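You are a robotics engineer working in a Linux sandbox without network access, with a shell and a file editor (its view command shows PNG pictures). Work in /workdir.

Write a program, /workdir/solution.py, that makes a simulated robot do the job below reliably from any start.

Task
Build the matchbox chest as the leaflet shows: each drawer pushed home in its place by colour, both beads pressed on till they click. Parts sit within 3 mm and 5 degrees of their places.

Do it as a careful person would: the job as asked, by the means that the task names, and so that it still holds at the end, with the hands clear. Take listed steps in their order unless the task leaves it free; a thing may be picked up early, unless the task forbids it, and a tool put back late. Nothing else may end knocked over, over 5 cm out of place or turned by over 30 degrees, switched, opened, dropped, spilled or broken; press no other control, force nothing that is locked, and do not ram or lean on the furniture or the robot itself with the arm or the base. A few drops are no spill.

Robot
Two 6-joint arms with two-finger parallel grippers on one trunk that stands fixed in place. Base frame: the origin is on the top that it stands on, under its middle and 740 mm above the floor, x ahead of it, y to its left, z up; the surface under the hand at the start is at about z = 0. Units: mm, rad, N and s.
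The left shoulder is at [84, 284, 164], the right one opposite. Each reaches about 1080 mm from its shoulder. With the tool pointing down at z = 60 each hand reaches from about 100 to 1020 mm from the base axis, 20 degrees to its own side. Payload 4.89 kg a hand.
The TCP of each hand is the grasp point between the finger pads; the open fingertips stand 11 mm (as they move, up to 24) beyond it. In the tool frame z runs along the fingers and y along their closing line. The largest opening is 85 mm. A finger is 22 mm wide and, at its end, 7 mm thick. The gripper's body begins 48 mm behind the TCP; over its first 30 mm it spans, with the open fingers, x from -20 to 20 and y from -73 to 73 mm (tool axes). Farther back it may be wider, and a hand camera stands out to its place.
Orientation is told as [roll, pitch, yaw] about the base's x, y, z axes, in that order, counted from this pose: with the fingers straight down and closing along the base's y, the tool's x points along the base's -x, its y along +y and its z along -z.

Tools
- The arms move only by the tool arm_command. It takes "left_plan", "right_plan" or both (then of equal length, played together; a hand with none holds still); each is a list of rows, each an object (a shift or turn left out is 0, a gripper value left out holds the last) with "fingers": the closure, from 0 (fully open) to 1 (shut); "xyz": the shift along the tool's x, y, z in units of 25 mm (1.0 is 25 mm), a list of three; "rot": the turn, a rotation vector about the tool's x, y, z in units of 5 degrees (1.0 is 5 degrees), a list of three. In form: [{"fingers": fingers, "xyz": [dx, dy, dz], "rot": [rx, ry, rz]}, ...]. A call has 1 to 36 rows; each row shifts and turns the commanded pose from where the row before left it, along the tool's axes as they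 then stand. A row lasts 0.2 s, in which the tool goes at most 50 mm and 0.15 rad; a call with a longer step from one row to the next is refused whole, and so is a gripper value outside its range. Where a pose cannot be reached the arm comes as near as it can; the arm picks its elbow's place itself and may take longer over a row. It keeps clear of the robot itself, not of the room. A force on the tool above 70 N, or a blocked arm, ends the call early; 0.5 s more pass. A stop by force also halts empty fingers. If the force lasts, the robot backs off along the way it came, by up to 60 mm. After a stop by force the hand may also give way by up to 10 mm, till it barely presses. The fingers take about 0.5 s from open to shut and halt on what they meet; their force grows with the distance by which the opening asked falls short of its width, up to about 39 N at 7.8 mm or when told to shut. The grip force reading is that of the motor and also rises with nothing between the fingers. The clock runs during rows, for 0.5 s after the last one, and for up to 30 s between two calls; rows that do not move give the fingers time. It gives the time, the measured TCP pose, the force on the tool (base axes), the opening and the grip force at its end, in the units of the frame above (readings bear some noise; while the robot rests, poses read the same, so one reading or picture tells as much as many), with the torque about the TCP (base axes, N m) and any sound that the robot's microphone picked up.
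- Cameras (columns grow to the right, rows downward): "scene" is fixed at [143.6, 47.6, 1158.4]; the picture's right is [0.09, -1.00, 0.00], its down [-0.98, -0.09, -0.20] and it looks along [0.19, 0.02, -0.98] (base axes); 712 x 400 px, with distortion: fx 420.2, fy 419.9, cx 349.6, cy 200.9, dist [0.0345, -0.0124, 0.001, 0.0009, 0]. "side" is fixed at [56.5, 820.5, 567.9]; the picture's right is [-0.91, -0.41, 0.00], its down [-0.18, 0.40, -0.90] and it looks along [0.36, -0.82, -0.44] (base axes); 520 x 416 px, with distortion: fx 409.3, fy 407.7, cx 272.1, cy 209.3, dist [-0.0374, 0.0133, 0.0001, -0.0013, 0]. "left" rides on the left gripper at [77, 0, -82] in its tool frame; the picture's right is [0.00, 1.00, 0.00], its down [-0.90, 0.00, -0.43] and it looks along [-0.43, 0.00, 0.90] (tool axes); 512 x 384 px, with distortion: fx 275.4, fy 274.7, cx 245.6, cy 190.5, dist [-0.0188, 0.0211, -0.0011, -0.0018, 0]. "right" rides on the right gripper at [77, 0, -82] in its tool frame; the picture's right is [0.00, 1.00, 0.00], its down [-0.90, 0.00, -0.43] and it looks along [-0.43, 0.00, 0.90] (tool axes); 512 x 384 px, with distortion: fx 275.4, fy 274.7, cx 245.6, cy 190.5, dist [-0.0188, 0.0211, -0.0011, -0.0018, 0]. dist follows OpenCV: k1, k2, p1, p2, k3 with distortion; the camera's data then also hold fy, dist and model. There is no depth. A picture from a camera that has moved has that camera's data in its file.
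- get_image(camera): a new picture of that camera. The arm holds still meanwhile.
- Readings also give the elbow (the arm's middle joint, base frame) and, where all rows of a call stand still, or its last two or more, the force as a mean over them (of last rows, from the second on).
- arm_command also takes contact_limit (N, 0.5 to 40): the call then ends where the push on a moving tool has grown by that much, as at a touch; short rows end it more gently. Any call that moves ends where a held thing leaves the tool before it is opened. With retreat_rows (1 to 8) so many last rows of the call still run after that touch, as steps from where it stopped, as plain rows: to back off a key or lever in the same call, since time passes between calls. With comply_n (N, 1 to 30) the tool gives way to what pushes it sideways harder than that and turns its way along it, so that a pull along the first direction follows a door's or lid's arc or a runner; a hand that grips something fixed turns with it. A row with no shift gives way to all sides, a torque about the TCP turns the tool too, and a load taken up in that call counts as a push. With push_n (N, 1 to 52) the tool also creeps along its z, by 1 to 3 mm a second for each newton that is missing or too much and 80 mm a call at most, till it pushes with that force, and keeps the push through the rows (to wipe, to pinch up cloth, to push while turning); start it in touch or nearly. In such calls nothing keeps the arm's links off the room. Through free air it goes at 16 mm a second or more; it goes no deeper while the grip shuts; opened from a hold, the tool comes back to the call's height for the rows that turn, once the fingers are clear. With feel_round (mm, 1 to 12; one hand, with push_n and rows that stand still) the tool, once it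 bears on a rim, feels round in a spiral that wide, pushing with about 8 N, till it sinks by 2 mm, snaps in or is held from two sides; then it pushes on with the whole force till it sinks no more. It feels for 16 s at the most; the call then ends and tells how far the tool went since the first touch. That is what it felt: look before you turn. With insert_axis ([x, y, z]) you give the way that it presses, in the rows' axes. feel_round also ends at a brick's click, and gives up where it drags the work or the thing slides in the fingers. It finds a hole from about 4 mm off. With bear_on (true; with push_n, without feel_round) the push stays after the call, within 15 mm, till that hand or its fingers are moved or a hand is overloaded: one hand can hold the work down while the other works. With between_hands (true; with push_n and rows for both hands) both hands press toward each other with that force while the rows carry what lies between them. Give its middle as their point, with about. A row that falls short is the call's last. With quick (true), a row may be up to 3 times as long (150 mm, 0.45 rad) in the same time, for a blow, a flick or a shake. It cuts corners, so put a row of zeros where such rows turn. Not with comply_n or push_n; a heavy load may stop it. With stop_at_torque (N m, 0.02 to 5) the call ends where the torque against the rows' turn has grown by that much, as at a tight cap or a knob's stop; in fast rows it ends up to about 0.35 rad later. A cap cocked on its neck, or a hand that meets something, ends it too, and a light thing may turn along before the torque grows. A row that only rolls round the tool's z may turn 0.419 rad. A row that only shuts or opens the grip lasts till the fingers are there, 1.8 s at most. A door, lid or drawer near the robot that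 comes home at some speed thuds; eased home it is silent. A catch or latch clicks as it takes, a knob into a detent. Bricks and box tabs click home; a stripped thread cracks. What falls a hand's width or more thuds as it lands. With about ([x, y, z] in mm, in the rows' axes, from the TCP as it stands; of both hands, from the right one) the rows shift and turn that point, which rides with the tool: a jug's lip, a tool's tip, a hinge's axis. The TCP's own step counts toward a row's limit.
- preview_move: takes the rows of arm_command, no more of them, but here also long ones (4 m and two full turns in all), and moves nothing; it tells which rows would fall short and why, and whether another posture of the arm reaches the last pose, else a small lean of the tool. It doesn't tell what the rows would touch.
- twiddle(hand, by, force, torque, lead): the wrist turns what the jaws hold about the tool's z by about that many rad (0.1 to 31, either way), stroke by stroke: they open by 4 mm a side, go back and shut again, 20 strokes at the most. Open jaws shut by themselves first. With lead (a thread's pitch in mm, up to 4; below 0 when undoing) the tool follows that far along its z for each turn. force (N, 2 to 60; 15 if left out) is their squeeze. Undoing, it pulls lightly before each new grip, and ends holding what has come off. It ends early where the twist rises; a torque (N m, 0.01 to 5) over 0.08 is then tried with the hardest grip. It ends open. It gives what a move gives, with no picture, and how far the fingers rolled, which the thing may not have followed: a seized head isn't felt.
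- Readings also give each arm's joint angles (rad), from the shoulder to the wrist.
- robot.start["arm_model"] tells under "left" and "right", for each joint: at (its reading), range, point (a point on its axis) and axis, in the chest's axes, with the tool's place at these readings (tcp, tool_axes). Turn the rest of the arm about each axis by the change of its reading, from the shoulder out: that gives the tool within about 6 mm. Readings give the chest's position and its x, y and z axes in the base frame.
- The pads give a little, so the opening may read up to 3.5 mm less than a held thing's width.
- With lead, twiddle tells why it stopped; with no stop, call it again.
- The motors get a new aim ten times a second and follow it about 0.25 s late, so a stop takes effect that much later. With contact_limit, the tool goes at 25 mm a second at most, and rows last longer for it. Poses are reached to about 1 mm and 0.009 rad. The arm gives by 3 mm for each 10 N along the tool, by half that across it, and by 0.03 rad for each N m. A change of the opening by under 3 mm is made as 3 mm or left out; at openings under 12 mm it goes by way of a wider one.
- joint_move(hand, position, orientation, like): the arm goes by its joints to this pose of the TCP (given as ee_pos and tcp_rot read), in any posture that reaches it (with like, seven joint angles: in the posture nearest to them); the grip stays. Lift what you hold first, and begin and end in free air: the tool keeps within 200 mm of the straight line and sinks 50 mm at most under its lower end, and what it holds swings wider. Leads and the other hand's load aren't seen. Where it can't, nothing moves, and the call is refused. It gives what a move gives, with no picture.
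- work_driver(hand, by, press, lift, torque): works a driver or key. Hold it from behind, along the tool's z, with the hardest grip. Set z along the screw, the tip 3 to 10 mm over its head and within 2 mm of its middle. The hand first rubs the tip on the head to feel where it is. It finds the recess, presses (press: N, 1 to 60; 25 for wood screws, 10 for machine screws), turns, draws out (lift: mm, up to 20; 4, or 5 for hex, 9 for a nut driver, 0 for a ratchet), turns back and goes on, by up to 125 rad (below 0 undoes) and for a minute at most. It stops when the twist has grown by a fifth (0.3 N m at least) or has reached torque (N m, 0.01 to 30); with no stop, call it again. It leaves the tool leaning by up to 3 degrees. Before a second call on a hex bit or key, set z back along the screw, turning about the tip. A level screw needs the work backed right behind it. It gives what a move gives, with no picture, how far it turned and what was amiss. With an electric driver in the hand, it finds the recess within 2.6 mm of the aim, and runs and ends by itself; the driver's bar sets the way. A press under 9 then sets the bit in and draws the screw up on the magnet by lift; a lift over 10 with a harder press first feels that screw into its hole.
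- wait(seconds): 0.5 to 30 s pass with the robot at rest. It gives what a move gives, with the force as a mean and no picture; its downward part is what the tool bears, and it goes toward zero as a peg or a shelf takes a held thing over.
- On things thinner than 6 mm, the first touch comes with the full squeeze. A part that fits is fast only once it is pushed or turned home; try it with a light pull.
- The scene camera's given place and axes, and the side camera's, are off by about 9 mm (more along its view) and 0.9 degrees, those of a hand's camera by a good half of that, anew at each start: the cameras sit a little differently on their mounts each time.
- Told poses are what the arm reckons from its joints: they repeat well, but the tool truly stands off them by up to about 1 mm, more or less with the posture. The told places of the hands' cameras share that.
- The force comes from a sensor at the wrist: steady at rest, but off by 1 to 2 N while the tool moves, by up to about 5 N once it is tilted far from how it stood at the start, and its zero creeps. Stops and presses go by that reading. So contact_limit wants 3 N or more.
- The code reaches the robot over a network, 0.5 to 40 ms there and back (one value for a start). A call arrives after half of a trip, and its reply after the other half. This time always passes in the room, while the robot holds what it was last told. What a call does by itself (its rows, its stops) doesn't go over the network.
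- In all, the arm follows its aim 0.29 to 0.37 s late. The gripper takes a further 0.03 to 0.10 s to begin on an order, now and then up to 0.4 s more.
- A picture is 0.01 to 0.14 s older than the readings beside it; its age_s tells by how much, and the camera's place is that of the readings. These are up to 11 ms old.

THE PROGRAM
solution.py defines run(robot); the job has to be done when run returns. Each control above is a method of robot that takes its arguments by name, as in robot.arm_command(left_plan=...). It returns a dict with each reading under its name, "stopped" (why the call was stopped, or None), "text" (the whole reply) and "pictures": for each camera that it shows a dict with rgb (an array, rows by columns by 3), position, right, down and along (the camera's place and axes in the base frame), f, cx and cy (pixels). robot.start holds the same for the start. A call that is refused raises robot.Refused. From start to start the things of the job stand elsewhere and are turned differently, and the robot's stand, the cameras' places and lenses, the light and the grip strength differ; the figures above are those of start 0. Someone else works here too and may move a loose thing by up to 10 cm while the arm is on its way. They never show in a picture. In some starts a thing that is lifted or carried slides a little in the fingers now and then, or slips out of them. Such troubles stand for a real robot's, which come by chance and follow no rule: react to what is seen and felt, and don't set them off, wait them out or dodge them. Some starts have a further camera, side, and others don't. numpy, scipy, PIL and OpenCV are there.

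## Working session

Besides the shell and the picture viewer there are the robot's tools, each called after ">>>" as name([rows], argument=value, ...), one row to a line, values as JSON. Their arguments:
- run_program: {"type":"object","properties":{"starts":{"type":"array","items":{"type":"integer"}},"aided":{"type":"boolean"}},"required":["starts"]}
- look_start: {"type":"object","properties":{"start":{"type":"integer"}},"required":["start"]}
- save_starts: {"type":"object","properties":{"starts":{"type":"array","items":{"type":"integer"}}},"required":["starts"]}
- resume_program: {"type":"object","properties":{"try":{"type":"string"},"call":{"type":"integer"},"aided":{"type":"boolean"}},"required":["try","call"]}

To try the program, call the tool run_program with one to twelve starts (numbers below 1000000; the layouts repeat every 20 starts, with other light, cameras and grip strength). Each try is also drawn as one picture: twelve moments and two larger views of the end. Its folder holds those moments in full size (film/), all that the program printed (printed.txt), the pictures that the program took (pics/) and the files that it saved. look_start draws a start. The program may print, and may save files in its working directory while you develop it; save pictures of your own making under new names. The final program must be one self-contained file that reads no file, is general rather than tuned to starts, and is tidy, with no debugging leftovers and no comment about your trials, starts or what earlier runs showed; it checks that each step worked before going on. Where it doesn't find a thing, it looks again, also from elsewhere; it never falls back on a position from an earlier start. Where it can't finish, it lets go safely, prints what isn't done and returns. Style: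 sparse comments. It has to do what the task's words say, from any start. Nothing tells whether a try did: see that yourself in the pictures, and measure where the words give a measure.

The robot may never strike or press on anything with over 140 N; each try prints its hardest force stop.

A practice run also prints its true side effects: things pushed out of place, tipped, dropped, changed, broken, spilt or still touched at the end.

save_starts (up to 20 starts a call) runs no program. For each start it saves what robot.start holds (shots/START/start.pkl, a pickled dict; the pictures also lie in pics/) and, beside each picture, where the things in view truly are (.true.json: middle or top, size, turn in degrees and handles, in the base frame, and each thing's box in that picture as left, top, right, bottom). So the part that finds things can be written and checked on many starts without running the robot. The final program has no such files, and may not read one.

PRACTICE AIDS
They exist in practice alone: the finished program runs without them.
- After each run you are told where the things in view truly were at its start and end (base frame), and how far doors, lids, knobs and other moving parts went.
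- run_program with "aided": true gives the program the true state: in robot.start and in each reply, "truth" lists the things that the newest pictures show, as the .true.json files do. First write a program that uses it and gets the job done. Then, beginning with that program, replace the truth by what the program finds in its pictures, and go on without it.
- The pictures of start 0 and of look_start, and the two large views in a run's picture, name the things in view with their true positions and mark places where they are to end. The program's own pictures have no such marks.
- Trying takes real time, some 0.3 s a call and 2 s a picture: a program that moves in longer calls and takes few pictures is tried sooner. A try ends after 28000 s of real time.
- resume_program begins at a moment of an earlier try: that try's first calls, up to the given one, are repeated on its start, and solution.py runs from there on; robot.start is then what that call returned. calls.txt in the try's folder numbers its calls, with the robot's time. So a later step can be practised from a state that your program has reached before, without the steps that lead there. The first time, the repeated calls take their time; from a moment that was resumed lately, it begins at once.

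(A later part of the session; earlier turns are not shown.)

```bash
cd /workdir && cat src/c_vision.py src/d_world.py
```

```text
# ---------------------------------------------------------------- seeing

HUES = {"red": (-15, 11), "brown": (12, 27), "wood": (26, 64), "warm": (-10, 45), "green": (80, 165), "blue": (195, 250)}


def sample(image, pixels):
    return cv2.remap(image, np.ascontiguousarray(pixels, np.float32), None, cv2.INTER_LINEAR, borderMode=cv2.BORDER_REPLICATE)


def ramp(value, zero, one):
    return np.clip((value - zero) / (one - zero), 0, 1)


class Camera:
    """How a hand's camera differs from what is told of it."""

    def __init__(self):
        self.correction = np.eye(4)
        self.cast = np.ones(3, np.float32)


class View:
    def __init__(self, picture, camera, tool, opening):
        self.rgb, self.camera, self.tool = picture["rgb"], camera, tool
        self.fingers = finger_solids(int(round(opening)))
        self.focal = np.array([picture["f"], picture.get("fy", picture["f"])])
        self.centre = np.array([picture["cx"], picture["cy"]])
        self.dist = np.array(picture.get("dist", np.zeros(5)), float)
        u, _, v = np.linalg.svd(np.array([picture["right"], picture["down"], picture["along"]]).T)
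        self.told = pose(picture["position"], u @ v)
        self.signals = {}

    @property
    def eye(self):
        return self.told @ self.camera.correction

    def project(self, points):
        """Pixels of the points, and whether they lie in the picture."""
        local = apply(inv(self.eye), points)
        x, y = np.clip(np.moveaxis(local[..., :2] / np.maximum(local[..., 2:], 1), -1, 0), -1.3, 1.3)
        k1, k2, p1, p2, k3 = self.dist
        r = x * x + y * y
        radial = 1 + r * (k1 + r * (k2 + r * k3))
        pixels = np.stack([x * radial + 2 * p1 * x * y + p2 * (r + 2 * x * x),
                           y * radial + 2 * p2 * x * y + p1 * (r + 2 * y * y)], -1) * self.focal + self.centre
        size = np.array(self.rgb.shape[1::-1])
        return pixels, (abs(pixels - size / 2) < size / 2 - 6).all(-1) & (local[..., 2] > 20)

    def rays(self, pixels):
        """Directions through the pixels, in the camera's axes."""
        K = np.c_[np.diag([*self.focal, 0])[:, :2], [*self.centre, 1]]
        flat = cv2.undistortPoints(np.asarray(pixels, float).reshape(-1, 1, 2), K, self.dist)[:, 0]
        return np.c_[flat, np.ones(len(flat))]

    def hidden(self, points, others=(), margin=1.0):
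        """Which points lie behind the fingers or behind other parts."""
        eye = self.eye[:3, 3]
        sight = points.mean(0) - eye
        reach = norm(points - points.mean(0), axis=1).max()
        groups = [(self.fingers, self.tool, margin)]
        for other in others:
            t = np.clip((other.middle - eye) @ sight / (sight @ sight), 0, 1)
            if norm(eye + t * sight - other.middle) < other.shape.radius + reach:
                groups.append((other.shape.solids, other.T, -0.6))
        result = np.zeros(len(points), bool)
        for solids, T, grown in groups:
            local, source = apply(inv(T), points), apply(inv(T), eye)
            for solid in solids:
                result |= solid.hides(local, source, grown)
        return result

    def open_sky(self):
        """Small picture that is 0 on the fingers."""
        if "sky" not in self.signals:
            h, w = self.rgb.shape[:2]
            grid = np.stack(np.meshgrid(np.arange(0, w, 8), np.arange(0, h, 8)), -1)
            free = ~self.hidden(apply(self.eye, 300 * self.rays(grid)), margin=2.5)
            self.signals["sky"] = free.reshape(grid.shape[:2]).astype(np.float32)
        return self.signals["sky"]

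    def signal(self, colour):
        """How strongly each pixel shows the colour: 0 on grey and on other hues."""
        if colour not in self.signals:
            rgb = self.rgb.astype(np.float32) / self.camera.cast
            hue, saturation, _ = cv2.split(cv2.cvtColor(cv2.GaussianBlur(rgb, (0, 0), 0.8), cv2.COLOR_RGB2HSV))
            hue = (hue + 60) % 360 - 60
            if colour == "yellow":
                match = ramp(hue, 32, 38) * ramp(hue, 75, 65) * ramp(hue + 40 * saturation, 56, 63)
            else:
                low, high = HUES[colour]
                match = ramp(hue, low - 3, low + 3) * ramp(hue, high + 3, high - 3)
            self.signals[colour] = (rgb.max(2) * match * ramp(saturation, 0.07, 0.2)).astype(np.float32)
        return self.signals[colour]


def calibrate(camera, views):
    """Find the camera's colour cast and its true place on the hand; give the points that this triangulates."""
    pixels = np.vstack([cv2.blur(v.rgb, (3, 3))[130::4, ::4].reshape(-1, 3) for v in views]).astype(np.float32)
    pixels = pixels[pixels.mean(1) > 35]
    camera.cast = np.median(pixels / pixels.mean(1, keepdims=True), 0)

    sift = cv2.SIFT_create(3000, contrastThreshold=0.012, enable_precise_upscale=True)
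    features = []
    for view in views:
        free = cv2.resize(view.open_sky(), view.rgb.shape[1::-1]) > 0.99
        keys, descriptors = sift.detectAndCompute(cv2.cvtColor(view.rgb, cv2.COLOR_RGB2GRAY), free.astype(np.uint8))
        features.append((view.rays([k.pt for k in keys]), descriptors, [k.size for k in keys]))
    pairs = []
    for i, j in combinations(range(len(views)), 2):
        for m, n in cv2.BFMatcher().knnMatch(features[i][1], features[j][1], k=2):
            if m.distance < 0.75 * n.distance and features[i][2][m.queryIdx] < 8:
                pairs.append((i, j, *features[i][0][m.queryIdx], *features[j][0][m.trainIdx]))
    pairs = np.array(pairs)
    told = np.array([v.told for v in views])

    def correction(x):
        return pose(x[:3], Rotation.from_rotvec(x[3:], degrees=True).as_matrix())

    def triangulate(x, pairs):
        A, B = (told @ correction(x))[pairs[:, :2].T.astype(int)]
        a, b = np.einsum("nij,nj->ni", A[:, :3, :3], pairs[:, 2:5]), np.einsum("nij,nj->ni", B[:, :3, :3], pairs[:, 5:])
        base, across = B[:, :3, 3] - A[:, :3, 3], np.cross(a, b)
        slopes = [np.einsum("nji,nj->ni", C[:, :3, :2], np.cross(base, ray)) for C, ray in ((A, b), (B, a))]
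        miss = views[0].focal[0] * (across * base).sum(1) / norm(np.hstack(slopes), axis=1)
        depth = (np.cross(base, b) * across).sum(1) / (across * across).sum(1)
        return miss, A[:, :3, 3] + a * depth[:, None], depth

    x = np.zeros(6)
    for limit, scale in ((20, 3), (6, 1), (3, 0.4)):
        miss, points, depth = triangulate(x, pairs)
        good = pairs[(abs(miss) < limit) & (depth > 100) & (points[:, 2] > -60) & (points[:, 2] < 300)]
        x = least_squares(lambda x: triangulate(x, good)[0], x, loss="cauchy", f_scale=scale, x_scale=[1, 1, 1, .2, .2, .2]).x
    camera.correction = correction(x)
    miss, points, _ = triangulate(x, good)
    return points[abs(miss) < 0.5]


def in_sight(part, T, view, others, points, pieces):
    """Which of these points of the part lie in the picture with nothing before them."""
    shape, eye = part.shape, apply(inv(T), view.eye[:3, 3])
    seen = view.project(apply(T, points))[1]
    for k, solid in enumerate(shape.solids if len(shape.solids) > 1 else ()):
        seen &= (pieces == k) | ~solid.hides(points, eye, 0.7)
    return seen & ~view.hidden(apply(T, points), others) if seen.any() else seen


def visible_edges(part, T, view, others):
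    """The edge points worth measuring in this view, and the way from each to its darker side."""
    shape = part.shape
    sight = apply(inv(T), view.eye[:3, 3]) - shape.point
    sight /= norm(sight, axis=1, keepdims=True)
    swap = (shape.second @ T[2, :3] > shape.first @ T[2, :3])[:, None]
    upper, lower = np.where(swap, shape.second, shape.first), np.where(swap, shape.first, shape.second)
    a, b = (sight * upper).sum(1), (sight * lower).sum(1)
    outline = (a * b < 0) & (~shape.sharp | (np.maximum(a, b) > 0.28))
    crease = shape.sharp & (upper @ T[2, :3] > 0.6) & (a > 0.28) & (b > 0)
    chosen = np.flatnonzero(np.where(shape.hole, a > 0.3, outline | crease) & (abs((sight * shape.tangent).sum(1)) < 0.95))
    chosen = chosen[in_sight(part, T, view, others, shape.point[chosen], shape.piece[chosen])]
    for other in others if part.placed else ():
        if other.placed and other.shape in (STOREY, TOP):
            chosen = chosen[other.shape.solids[0].distance(apply(inv(other.T) @ T, shape.point[chosen])) > 1.5]
    return chosen, np.where(crease[:, None], lower - upper, shape.outward)[chosen]


def measure_edges(part, T, view, chosen, outward, reach):
    """For each edge point: pixels to the edge seen, its contrast, and pixels per mm of a shift."""
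    shape = part.shape
    points = apply(T, shape.point[chosen])
    pixels = view.project(points)[0]
    slope = np.stack([view.project(points + 0.1 * axis)[0] - pixels for axis in (X, Y, Z)], -1) * 10
    tangent = np.einsum("nij,nj->ni", slope, shape.tangent[chosen] @ T[:3, :3].T)
    tangent /= norm(tangent, axis=1, keepdims=True)
    normal = tangent[:, ::-1] * (1, -1)
    gradient = np.einsum("ni,nij->nj", normal, slope)
    sign = np.sign((gradient * (outward @ T[:3, :3].T)).sum(1))[:, None]
    normal, gradient = normal * sign, gradient * sign

    span = int(2 * max(2.0, reach * np.median(norm(gradient, axis=1))))
    steps = np.arange(-span - 8, span + 9) / 2
    lines = [pixels[:, None] + steps[:, None] * normal[:, None] + side * tangent[:, None] for side in (-1.2, 0, 1.2)]
    strength = np.zeros(lines[0].shape[:2], np.float32)
    for k in np.unique(shape.piece[chosen]):
        rows = shape.piece[chosen] == k
        strength[rows] = sum(sample(view.signal(shape.colours[k] or part.colour), line[rows]) for line in lines) / 3
    mean = cv2.blur(strength, (5, 1))
    inside, outside = mean[:, 5:-11], mean[:, 11:-5]
    contrast = (inside - outside) / (inside + outside + 35)
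    best = (contrast * (1 - 0.5 * (steps[8:-8] / steps[-9]) ** 2)).argmax(1)
    rows = np.arange(len(chosen))[:, None]

    profile = sum(sample(view.rgb, line).astype(np.float32) for line in lines)[rows, best[:, None] + np.arange(17)]
    jump = profile[:, 2:6].mean(1) - profile[:, 11:15].mean(1)
    fall = np.maximum(np.einsum("nkc,nc->nk", profile[:, 2:-4] - profile[:, 4:-2], jump), 0)
    fall = np.maximum(fall - 0.5 * fall.max(1, keepdims=True), 0) + 1e-6
    offset = steps[8 + best] + fall @ np.arange(-5, 6) / 2 / fall.sum(1)
    return offset, contrast[rows[:, 0], best], gradient


def fit(part, T, views, others, reaches, give, riders=()):
    """Move the part from T, by about `give` (its own axes), till its edges lie on those in the views.

    Riders move with it and count as well. Gives the pose and the share of the edges that were found.
    """
    anchor, middle, share = T, shift(*part.shape.middle), 0.0
    members = [(part, shift())] + [(rider, inv(part.T) @ rider.T) for rider in riders]
    stiffness = np.diag(1 / np.array(give, float) ** 2)
    for reach in reaches:
        found = []
        for view, (member, place) in product(views, members):
            chosen, outward = visible_edges(member, T @ place, view, [other for other in others if other is not member])
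            if len(chosen) > 4:
                offset, contrast, gradient = measure_edges(member, T @ place, view, chosen, outward, reach)
                gradient = gradient @ T[:3, :3]
                lever = np.radians(np.cross(apply(place, member.shape.point[chosen]) - part.shape.middle, gradient))
                found.append(np.c_[offset, ramp(contrast, 0.1, 0.35), gradient, lever])
        if sum(map(len, found)) < 15:
            return T, 0.0
        found = np.vstack(found)
        offset, trust, J = found[:, 0], found[:, 1], found[:, 2:]
        moved = inv(anchor @ middle) @ T @ middle
        moved = np.r_[moved[:3, 3], np.degrees(turn_between(np.eye(4), moved))]
        step = np.zeros(6)
        for scale in np.geomspace(max(1.0, reach * np.median(norm(J[:, :3], axis=1))), max(0.5, reach / 5), 6):
            weight = trust / (1 + ((offset - J @ step) / scale) ** 2) / max(1.0, scale) ** 2 / 2
            step = np.linalg.solve(J.T @ (J * weight[:, None]) + stiffness, J.T @ (weight * offset) - stiffness @ moved)
        T = T @ middle @ pose(step[:3], Rotation.from_rotvec(step[3:], degrees=True).as_matrix()) @ inv(middle)
        share = np.mean(trust * np.exp(-((offset - J @ step) / 1.2) ** 2))
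    return T, share


def cues_in_sight(part, T, view, others):
    cues, piece = part.shape.cues, len(part.shape.solids) - 1
    sight = apply(inv(T), view.eye[:3, 3]) - cues[:, :3]
    facing = (sight * cues[:, 6:9]).sum(1) >= 0.45 * norm(sight, axis=1) * norm(cues[:, 6:9], axis=1)
    return cues[facing & in_sight(part, T, view, others, cues[:, :3], piece) & in_sight(part, T, view, others, cues[:, 3:6], piece)]


def evidence(part, T, views, others=()):
    """From -1 to 1: do the views show the part this way round? 0 where they can't tell."""
    votes = [np.zeros(6)]
    for view in views:
        seen = cues_in_sight(part, T, view, others)
        if len(seen):
            signal = view.signal(part.shape.colours[-1] or part.colour)
            dark, light = sample(signal, view.project(apply(T, [seen[:, :3], seen[:, 3:6]]))[0]) + 10
            votes.append(seen[:, 9] * (2 * ramp(dark / light, 0.75, 0.45) - 1))
    return np.concatenate(votes).mean()


def plan_view(colour, views, cells):
    """For each cell, the share of the views in which it shows the colour."""
    votes, seen = np.zeros((2, *cells.shape[:2]), np.float32)
    for view in views:
        pixels, inside = view.project(cells)
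        inside &= sample(view.open_sky(), pixels / 8) > 0.99
        votes += inside * ramp(sample(view.signal(colour), pixels), 12, 35)
        seen += inside
    return votes / np.maximum(seen, 1.5)


def footprints(share, outline, cell):
    """Cells and turns at which the outline matches the plan view, the best first."""
    size = int((norm(outline, axis=1).max() + 13) / cell)
    grid = np.stack(np.mgrid[-size:size + 1, -size:size + 1], -1) * cell
    planes = ConvexHull(outline).equations
    yaws = np.arange(0, 180, 6 if size * cell > 33 else 180)
    matches = []
    for yaw in yaws:
        distance = (grid @ turn("z", yaw)[:2, :2] @ planes[:, :2].T + planes[:, 2]).max(-1)
        body, rim = np.clip(-distance, -2, 2) + 2, np.maximum(distance - 2, 0) * (distance < 12)
        matches.append(cv2.filter2D(share, -1, body / body.sum() - 0.7 * rim / rim.sum(), borderType=cv2.BORDER_CONSTANT))
    best, which = np.max(matches, 0), np.argmax(matches, 0)
    peaks = np.argwhere((best == cv2.dilate(best, np.ones((13, 13)))) & (best > 0.3))
    return [(i, j, yaws[which[i, j]]) for i, j in sorted(peaks, key=lambda p: -best[tuple(p)])]


# ---------------------------------------------------------------- what stands where

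BASES = {"left": np.array([60.0, 420.0]), "right": np.array([60.0, -420.0])}
TRUNK = Shape([(box((-60, 82), 58, (0, 118)), None), (box((-30, 45), 32, (0, 700)), None)], step=50)
PEDESTAL = Shape([(lathe([(78, 0), (78, 240)]), None)], step=50)
BOARD = Shape([(box((-165, 135), 420, (-BOARD_TOP, 0)), None)], step=50)  # these about the plinth
CRADLE = Shape([(box(45, 82, (0, 9)), None)], step=50)
STAND = Shape([(box(10, 22.5, (0, 8)), None)], step=50)
STAND_PLACE = shift(-105, 345)
BESIDE_BOARD = Shape([(box((-175, -35), (-700, -495), (-12, 18)), None), (box((-400, -190), (-700, -530), (-12, 85)), None)], step=50)
FOUND, SURE = 0.5, 0.75


class World:
    def __init__(self):
        self.plinth = Part("plinth", PLINTH, "brown")
        self.storeys = [Part("storey", STOREY, "wood") for _ in LEAFLET_ROWS]
        self.top = Part("top", TOP, "brown")
        self.crest = Part("crest", CREST, "warm")
        self.beads = [Part("bead", BEAD, "yellow") for _ in range(2)]
        self.drawers = [Part(f"{colour} drawer", DRAWER, colour) for row in LEAFLET_ROWS for colour in row]
        self.loose = [*self.storeys, self.top, *self.drawers, *self.beads, self.crest]
        self.robot = [Part("trunk", TRUNK, None, shift())] + [Part("arm", PEDESTAL, None, shift(*p)) for p in BASES.values()]
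        self.fixed = []
        self.board = None
        self.leaflet = np.array([0, 0, 0, -1000.0])

    def lay_out(self, cloud):
        """Place the board about the plinth, and the leaflet by the points seen behind it."""
        plinth = self.plinth
        if plinth.T[0, 0] < 0:
            plinth.T = plinth.T @ turn("z", 180)
        plinth.placed = True
        self.board = shift(*plinth.T[:2, 3], BOARD_TOP) @ turn("z", heading(plinth.T))
        self.fixed = [Part("board", shape, None, self.board) for shape in (BOARD, CRADLE, BESIDE_BOARD)]
        self.fixed.append(Part("stand", STAND, None, self.board @ STAND_PLACE))
        back = plinth.T[0, 3] + 140
        cloud = cloud[(cloud[:, 0] > back) & (cloud[:, 0] < back + 190) & (cloud[:, 2] > 25) & (cloud[:, 2] < 260)]
        b, c, a = 0, 0, back + 10
        if len(cloud) > 100:
            b, c, a = least_squares(lambda x: cloud[:, 1:] @ x[:2] + x[2] - cloud[:, 0], [0, 0.5, a], loss="cauchy", f_scale=2).x
        self.leaflet = np.array([1, -b, -c, -a]) / norm([1, b, c])

    def others(self, part=None):
        return [other for other in (self.plinth, *self.loose) if other is not part and other.T is not None]

    def stack(self):
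        return [part for part in self.others() if part.placed and part.shape in (PLINTH, STOREY, TOP)]

    def clearance(self, points, obstacles, limit=30.0):
        """Distance from the points to the table, the leaflet and the obstacles, if under the limit."""
        least = min(limit, points[:, 2].min() + 1.3, -(points @ self.leaflet[:3] + self.leaflet[3]).max() - 3)
        low, high = points.min(0) - limit, points.max(0) + limit
        for thing in obstacles:
            corners = apply(thing.T, thing.shape.corners)
            first, last = corners.min(0), corners.max(0)
            if (first < high).all() and (last > low).all():
                near = points[((points > first - limit) & (points < last + limit)).all(1)]
                if len(near):
                    local = apply(inv(thing.T), near)
                    spare = 1.3 if thing.shape is BOARD else 0
                    least = min(least, *(solid.distance(local).min() + spare for solid in thing.shape.solids))
        return least

    def covered(self, part, points, margin=0.0):
        """Which points lie over or under the part's body."""
        level = np.concatenate([points[..., :2], np.full_like(points[..., :1], part.middle[2])], -1)
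        return part.shape.solids[0].distance(apply(inv(part.T), level)) < margin

    def ground(self, points, others):
        """Height of what a thing would rest on at these points."""
        if self.board is None:
            return np.full(points.shape[:-1], BOARD_TOP)
        height = BOARD_TOP * self.covered(self.fixed[0], points)
        for other in others:
            if other.shape in (PLINTH, STOREY, TOP):
                top = apply(other.T, other.shape.solids[0].corners)[:, 2].max()
                height = np.maximum(height, top * self.covered(other, points, 0 if other.shape is PLINTH else -4))
        return height

    def rest(self, shape, xy, turned, others=()):
        """Pose of the shape when it lies at xy, turned so; over a step it tips."""
        T = shift(*xy) @ turned @ shift(*-shape.middle)
        points = apply(T, shape.skin)
        ground = self.ground(points, others)
        lift, tip = (ground - points[:, 2]).max(), np.zeros(3)
        if np.ptp(ground) > 0 and shape is not BEAD:
            levers = np.c_[np.ones(len(points)), points[:, :2] - xy]
            lift, a, b = linprog([1, 0, 0], -levers, points[:, 2] - ground, bounds=[(None, None), (-.4, .4), (-.4, .4)]).x
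            tip = np.array([b, -a, 0])
        return pose((*xy, lift), Rotation.from_rotvec(tip).as_matrix()) @ turned @ shift(*-shape.middle)

    def best_of(self, part, guesses, views, give=(8, 8, 3, 5, 5, 10)):
        """Fit the part from each guess; give the best score and its pose."""
        others = self.others(part)
        spot = apply(guesses[0], [part.shape.middle])
        views = [v for v in views if v.project(spot)[1][0] and not v.hidden(spot)[0]]
        views = sorted(views, key=lambda v: norm(v.eye[:3, 3] - spot))[:7]
        trials = []
        for guess in guesses:
            if part.shape is BEAD:
                swing = 0.5 + 8 * norm(guess[:2, 2])
                give = (5, 5, 5, swing, 0.5, swing)
            T, share = fit(part, guess, views, others, (7, 3, 1.5), give)
            upside_down = part.shape is DRAWER and T[2, 2] < -0.5
            trials.append((share + 0.2 * evidence(part, T, views, others) - 0.15 * upside_down, T))
        dbg('best', part.name, sorted([round(t[0], 2) for t in trials])[::-1][:4])  #DEV
        return max(trials, key=lambda trial: trial[0])

    def find(self, part, views):
        """Search the views for the part; sets its pose, or None."""
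        part.T, cell, others, shape = None, 2.5, self.others(part), part.shape
        if shape is CREST:
            score, T = self.best_of(part, [self.board @ STAND_PLACE @ shift(z=1)], views, (2, 2, 1, 2, 2, 2))
            if score > 0.35:
                part.T = T
                return True
        cells = np.stack(np.meshgrid(np.arange(70, 560, cell), np.arange(-660, 520, cell), 0, indexing="ij"), -1)[:, :, 0]
        supports = others if part.tumbled else ()
        ground = self.ground(cells, supports)
        free = abs(cells[..., 1] - self.board[1, 3]) < 465 if self.board is not None else abs(cells[..., 1]) < 300
        for other in others:
            if other.colour == part.colour or shape is CREST and not other.placed:
                free &= ~self.covered(other, cells, 4)
        places = []
        for turns in shape.rests if part.tumbled and shape is not BEAD else shape.rests[:1]:
            body = apply(turns[0], shape.solids[0].corners - shape.middle)
            cells[..., 2] = ground + np.ptp(body[:, 2]) / 2
            share = plan_view(part.colour, views, cells) * free
            places += [(cells[i, j, :2], yaw, turns) for i, j, yaw in footprints(share, body[:, :2], cell)[:3]]
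        best = FOUND
        for nudge in ((0, 0), (6, 0), (-6, 0), (0, 6), (0, -6)):
            for xy, yaw, turns in places:
                guesses = [self.rest(shape, xy + nudge, turn("z", yaw) @ turned, supports) for turned in turns]
                score, T = self.best_of(part, guesses, views)
                if score > best and all(norm(apply(T, shape.middle) - other.middle) > 12 for other in others):
                    best, part.T = score + 0.05, T
                if best > SURE:
                    break
            if part.T is not None:
                return True
        return False
```

```bash
cd /workdir && cat src/e_arm.py src/f_grips.py
```

```text
# ---------------------------------------------------------------- moving

class Trouble(Exception):
    """A step did not go as planned."""


class Dropped(Trouble):
    pass


def roundabout(start, end):
    """Stops that have the hand do its turning away from the robot's own body."""
    place = 370, np.clip((start[1] + end[1]) / 2, -300, 300)
    return [start, np.r_[place, start[2:]], np.r_[place, end[2:]], end]


class Arm:
    def __init__(self, robot, side, world):
        self.robot, self.side, self.world = robot, side, world
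        self.sign = 1 if side == "left" else -1
        self.camera = Camera()
        self.home = tool_pose((330, 500 * self.sign, 270), 0)
        self.held = self.hold = self.gripped = self.width = None
        self.read(robot.start)
        self.aim = self.T  # the commanded pose, from which the rows count

    def read(self, reply):
        turned = Rotation.from_euler("xyz", reply[f"{self.side}_tcp_rot"]).as_matrix()
        self.T = pose(reply[f"{self.side}_ee_pos"], turned @ DOWN)
        self.opening = reply[f"{self.side}_opening"]
        self.force = np.array(reply[f"{self.side}_ft_force"])
        if self.held:
            self.held.T = self.T @ self.hold

    def command(self, rows, **options):
        before, reply = self.T, self.robot.arm_command(**{f"{self.side}_plan": rows}, **options)
        self.read(reply)
        for row in rows:
            turned = Rotation.from_rotvec(np.multiply(row.get("rot", 0 * Z), 5), degrees=True)
            self.aim = self.aim @ pose(np.multiply(row.get("xyz", 0 * Z), 25), turned.as_matrix())
        distance, angle = gap(self.aim, self.T)
        if reply["stopped"] or distance > 1.5 or angle > 1:
            self.aim = self.T
        else:
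            shifted, turned = 0.3 * (np.array(gap(before, self.T)) > 2)
            error = Rotation.from_rotvec(turned * turn_between(self.aim, self.T))
            self.aim = self.aim @ pose(shifted * (inv(self.aim) @ self.T)[:3, 3], error.as_matrix())
        if self.held and self.opening < self.gripped - min(3.0, self.gripped / 2):
            part, self.held = self.held, None
            part.tumbled = True
            dbg('DROP', part, self.opening, reply['stopped'])  #DEV
            raise Dropped(f"the {part.name} slipped out of the fingers")
        return reply

    def fingers(self, opening):
        if abs(opening - self.opening) > 2:
            self.command([{"fingers": float(np.clip(1 - opening / 85, 0, 1))}])

    def grab(self, part, hold, width):
        """Shut on the part; tells whether something of its width is held."""
        self.fingers(width - 9)
        self.command([{}, {}])
        if not width - min(4.5, width - 1) < self.opening < width + 2:
            return False
        self.held, self.hold, self.gripped, self.width = part, hold, self.opening, width
        return True

    def let_go(self, opening):
        self.held = None
        self.fingers(opening)

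    def picture(self):
        picture = self.robot.get_image(camera=self.side)["pictures"][self.side]
        return View(picture, self.camera, self.T, self.width + 2 if self.held else self.opening)

    def azimuth(self, T):
        wrist = (T[:3, 3] - 242 * T[:3, 2])[:2] - BASES[self.side]
        return np.degrees(np.arctan2(wrist[1], wrist[0]) + self.sign * np.arcsin(min(1, 127 / norm(wrist))))

    def stop(self, T):
        """Position and angles of a pose, its yaw within the range of the wrist."""
        angles, azimuth = tool_angles(T), self.azimuth(T)
        angles[0] = azimuth + wrap(angles[0] - azimuth)
        return np.r_[T[:3, 3], angles]

    def clearance(self, T, opening=None, without=None):
        """How far the hand, its wrist and what it holds would be from everything else at this pose."""
        points = hand_skin(int(round(self.opening if opening is None else opening)))
        if self.held:
            points = np.vstack([points, apply(self.hold, self.held.shape.skin)])
        things = [thing for thing in self.world.others(self.held) if thing is not without] + self.world.fixed
        elbow_axis = turn("z", self.azimuth(T))[:3, 1]
        back = np.cross(elbow_axis, T[:3, 2])
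        joint = T[:3, 3] - 242 * T[:3, 2] + 100 * back / max(norm(back), 0.1)
        wrist = joint + np.outer([0, 64, 127], self.sign * elbow_axis)
        return min(self.world.clearance(apply(T, points), things + self.world.robot),
                   self.world.clearance(wrist, things, 100) - 70)

    def path(self, stops, step=40.0, angle=7.5):
        poses = []
        for a, b in zip(stops, stops[1:]):
            n = int(max(norm((b - a)[:3]) / step, norm((b - a)[3:]) / angle)) + 1
            poses += [tool_pose(s[:3], *s[3:]) for s in np.linspace(a, b, n + 1)[1:]]
        return poses

    def rows(self, poses):
        return [{"xyz": ((inv(A) @ B)[:3, 3] / 25).tolist(), "rot": (turn_between(A, B) / np.radians(5)).tolist()}
                for A, B in zip([self.aim] + poses, poses)]

    def in_reach(self, stops):
        stops, coarse = [self.stop(self.aim), *stops], 1.0
        while len(self.path(stops, 60 * coarse, 20 * coarse)) > 36:
            coarse *= 1.3
        rows = self.rows(self.path(stops, 60 * coarse, 20 * coarse))
        try:
            text = self.robot.preview_move(**{f"{self.side}_plan": rows})["text"]
        except self.robot.Refused:
            return False
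        if "short" in text: dbg('reach', self.side, stops[-1].round(), text[text.find('(row'):][:70])  #DEV
        return "short" not in text

    def follow(self, stops):
        rows = self.rows(self.path([self.stop(self.aim), *stops])) + [{}, {}]
        for first in range(0, len(rows), 36):
            reply = self.command(rows[first:first + 36])
            if reply["stopped"]:
                raise Trouble(f"the {self.side} arm was {reply['stopped']}")

    def routes(self, goal):
        """Ways to the goal that keep clear of all that is known: up, across and down, the lowest first."""
        start, end = self.stop(self.T), self.stop(goal)
        margin = min(12, self.clearance(self.T) - 1.5, self.clearance(goal) - 1.5)
        points = hand_skin(int(round(self.opening)))
        if self.held:
            points = np.vstack([points, apply(self.hold, self.held.shape.skin)])
        hang = max(-(points @ T[2, :3]).min() for T in (self.T, goal))
        windings = [0] if abs(end - start)[3] < 120 else [0, -360 * np.sign(end - start)[3]]
        for winding, detour in product(windings, (False, True)):
            end[3] = self.stop(goal)[3] + winding
            for floors in ((60, 90, 120, 140, 165), (200,)):
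                for floor in floors:
                    stops = np.array(roundabout(start, end) if detour else [start, end])
                    stops[:, 2] = np.maximum(stops[:, 2], floor + hang)
                    stops = [*stops, end.copy()]
                    if all(self.clearance(T) > margin for T in self.path([start, *stops], 15, 6)):
                        yield stops
                        break

    def go(self, goal):
        """Travel to the goal; False, with nothing moved, where there is no way."""
        for stops in self.routes(goal):
            if self.in_reach(stops):
                self.follow(stops)
                return True
        return False

    def travel(self, goal):
        if not self.go(goal):
            raise Trouble(f"the {self.side} arm finds no way to {goal[:3, 3].round()}")

    def move(self, goal):
        """A short way in a straight line."""
        start, end = self.stop(self.aim), self.stop(goal)
        end[3] = start[3] + wrap(end[3] - start[3])
        self.follow([end])

    def settle(self, goal, way):
        """Come to the goal along the way, once more if the hand stands off that line."""
        for _ in range(4):
            self.move(shift(*-4 * way) @ goal)
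            self.move(goal)
            if norm(np.cross((self.T - goal)[:3, 3], way)) < 0.6 and gap(self.T, goal)[1] < 0.55:
                break
        dbg('settle', _, (self.T - goal)[:3, 3].round(1), round(gap(self.T, goal)[1], 2))  #DEV

    def feel(self, way, limit):
        """Shift by way, till the push has grown by limit; tells whether it did."""
        n = int(norm(way) / 4) + 1
        reply = self.command([{"xyz": (way @ self.aim[:3, :3] / n / 25).tolist()}] * n + [{}, {}], contact_limit=limit)
        return bool(reply["stopped"])

    def push(self, way, idle):
        """Shift by way; tells whether the hand then bears against something, however light."""
        if self.feel(way, 4):
            return True
        self.command([{}] * 4)
        dbg('push', way.round(1), (self.force - idle).round(1))  #DEV
        return (idle - self.force) @ way > 0.9 * norm(way)

    def idle_force(self):
        self.command([{}] * 4)
        return self.force

    def park(self):
        if gap(self.T, self.home)[0] > 20 and not self.go(self.home):
            self.move(shift(z=max(0, 260 - self.T[2, 3])) @ self.T)
            self.read(self.robot.joint_move(hand=self.side, position=self.home[:3, 3].tolist(), orientation=[0, 0, 0],
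                                            like=list(self.robot.start[f"{self.side}_joint angles"])))
            self.aim = self.T


# ---------------------------------------------------------------- grips and seats

Grip = namedtuple("Grip", "cost tool width")  # tool: the hand's pose in the part's axes
Fitting = namedtuple("Fitting", "way entry releases spins steps")  # distances from home, against the way in
Plan = namedtuple("Plan", "arm start grip opening goal")


class Seat:
    def __init__(self, name, pool, support, offset):
        self.name, self.pool, self.support, self.offset = name, pool, support, offset
        self.part = None

    @property
    def home(self):
        return self.support.part.T @ self.offset


def grips(point, width, yaws, leans, depths, sides=(0,), cost=0.0):
    """Fingertips by depth past the point and by side beside it; the first of each choice is liked best."""
    found = []
    for (i, yaw), lean, (j, depth), side in product(enumerate(yaws), leans, enumerate(depths), sides):
        tool = tool_pose(point, yaw, lean) @ shift(side, 0, depth - tip_length(width))
        found.append(Grip(cost + i + abs(lean - leans[0]) / 10 + j + abs(side) / (width / 4), tool, width))
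    return found


ALL_ROUND = [0, *(s * a for a in range(15, 181, 15) for s in (1, -1))][:-1]
GRIPS = {
    STOREY: grips((0, 0, 13.5), 58, (-90, 90), (0, 12, -12, 25, -25, 40, -40), (4, -3), (0, 15, -15, 30, -30)),
    TOP: grips((0, 0, 4.5), 59, (-90, 90), (0, 12, -12, 25, -25), (2, -0.5, -3), (0, 15, -15, 30, -30)),
    CREST: grips((0, 0, 26), 5.2, (-90, 90), (0, 15, -15, 30, -30), (7,)),
    BEAD: grips((0, 0, 7), 16, (0, 180), ALL_ROUND, (4, 2), (0, 3, -3, 5, -5)),
    DRAWER: grips((-21, 0, 10), 46.4, (0,), (20, 10, 30, 0, 40), (4, 1))
    + grips((0, 0, 10), 46.4, (0, 180), ALL_ROUND, (5, 0), (0, 12, -12), 5)
    + grips((-5.3, 0, 10), 63.9, (90, -90), ALL_ROUND, (5, 1), (0,), 7),
}
FITTINGS = {
    STOREY: Fitting(-Z, None, (0,), (0,), (1.3, 1.3)),
    TOP: Fitting(-Z, None, (0,), (0,), (1.3, 1.3)),
    CREST: Fitting(-Z, 11, (0,), (0, 180), (0.6, 1.0)),
    BEAD: Fitting(-Z, 15, (2, 3.5, 5), range(0, 360, 30), (0.8, 0.8)),
    DRAWER: Fitting(X, 58, range(18, 31, 2), (0,), (1.2, 0.9)),
}
NUDGES = ((0, 0), (1, 0), (-1, 0), (0, 1), (0, -1), (0, 0), (1, 1), (-1, -1), (1, -1), (-1, 1), (0, 0), (2, 0), (-2, 0), (0, 2), (0, -2))
```

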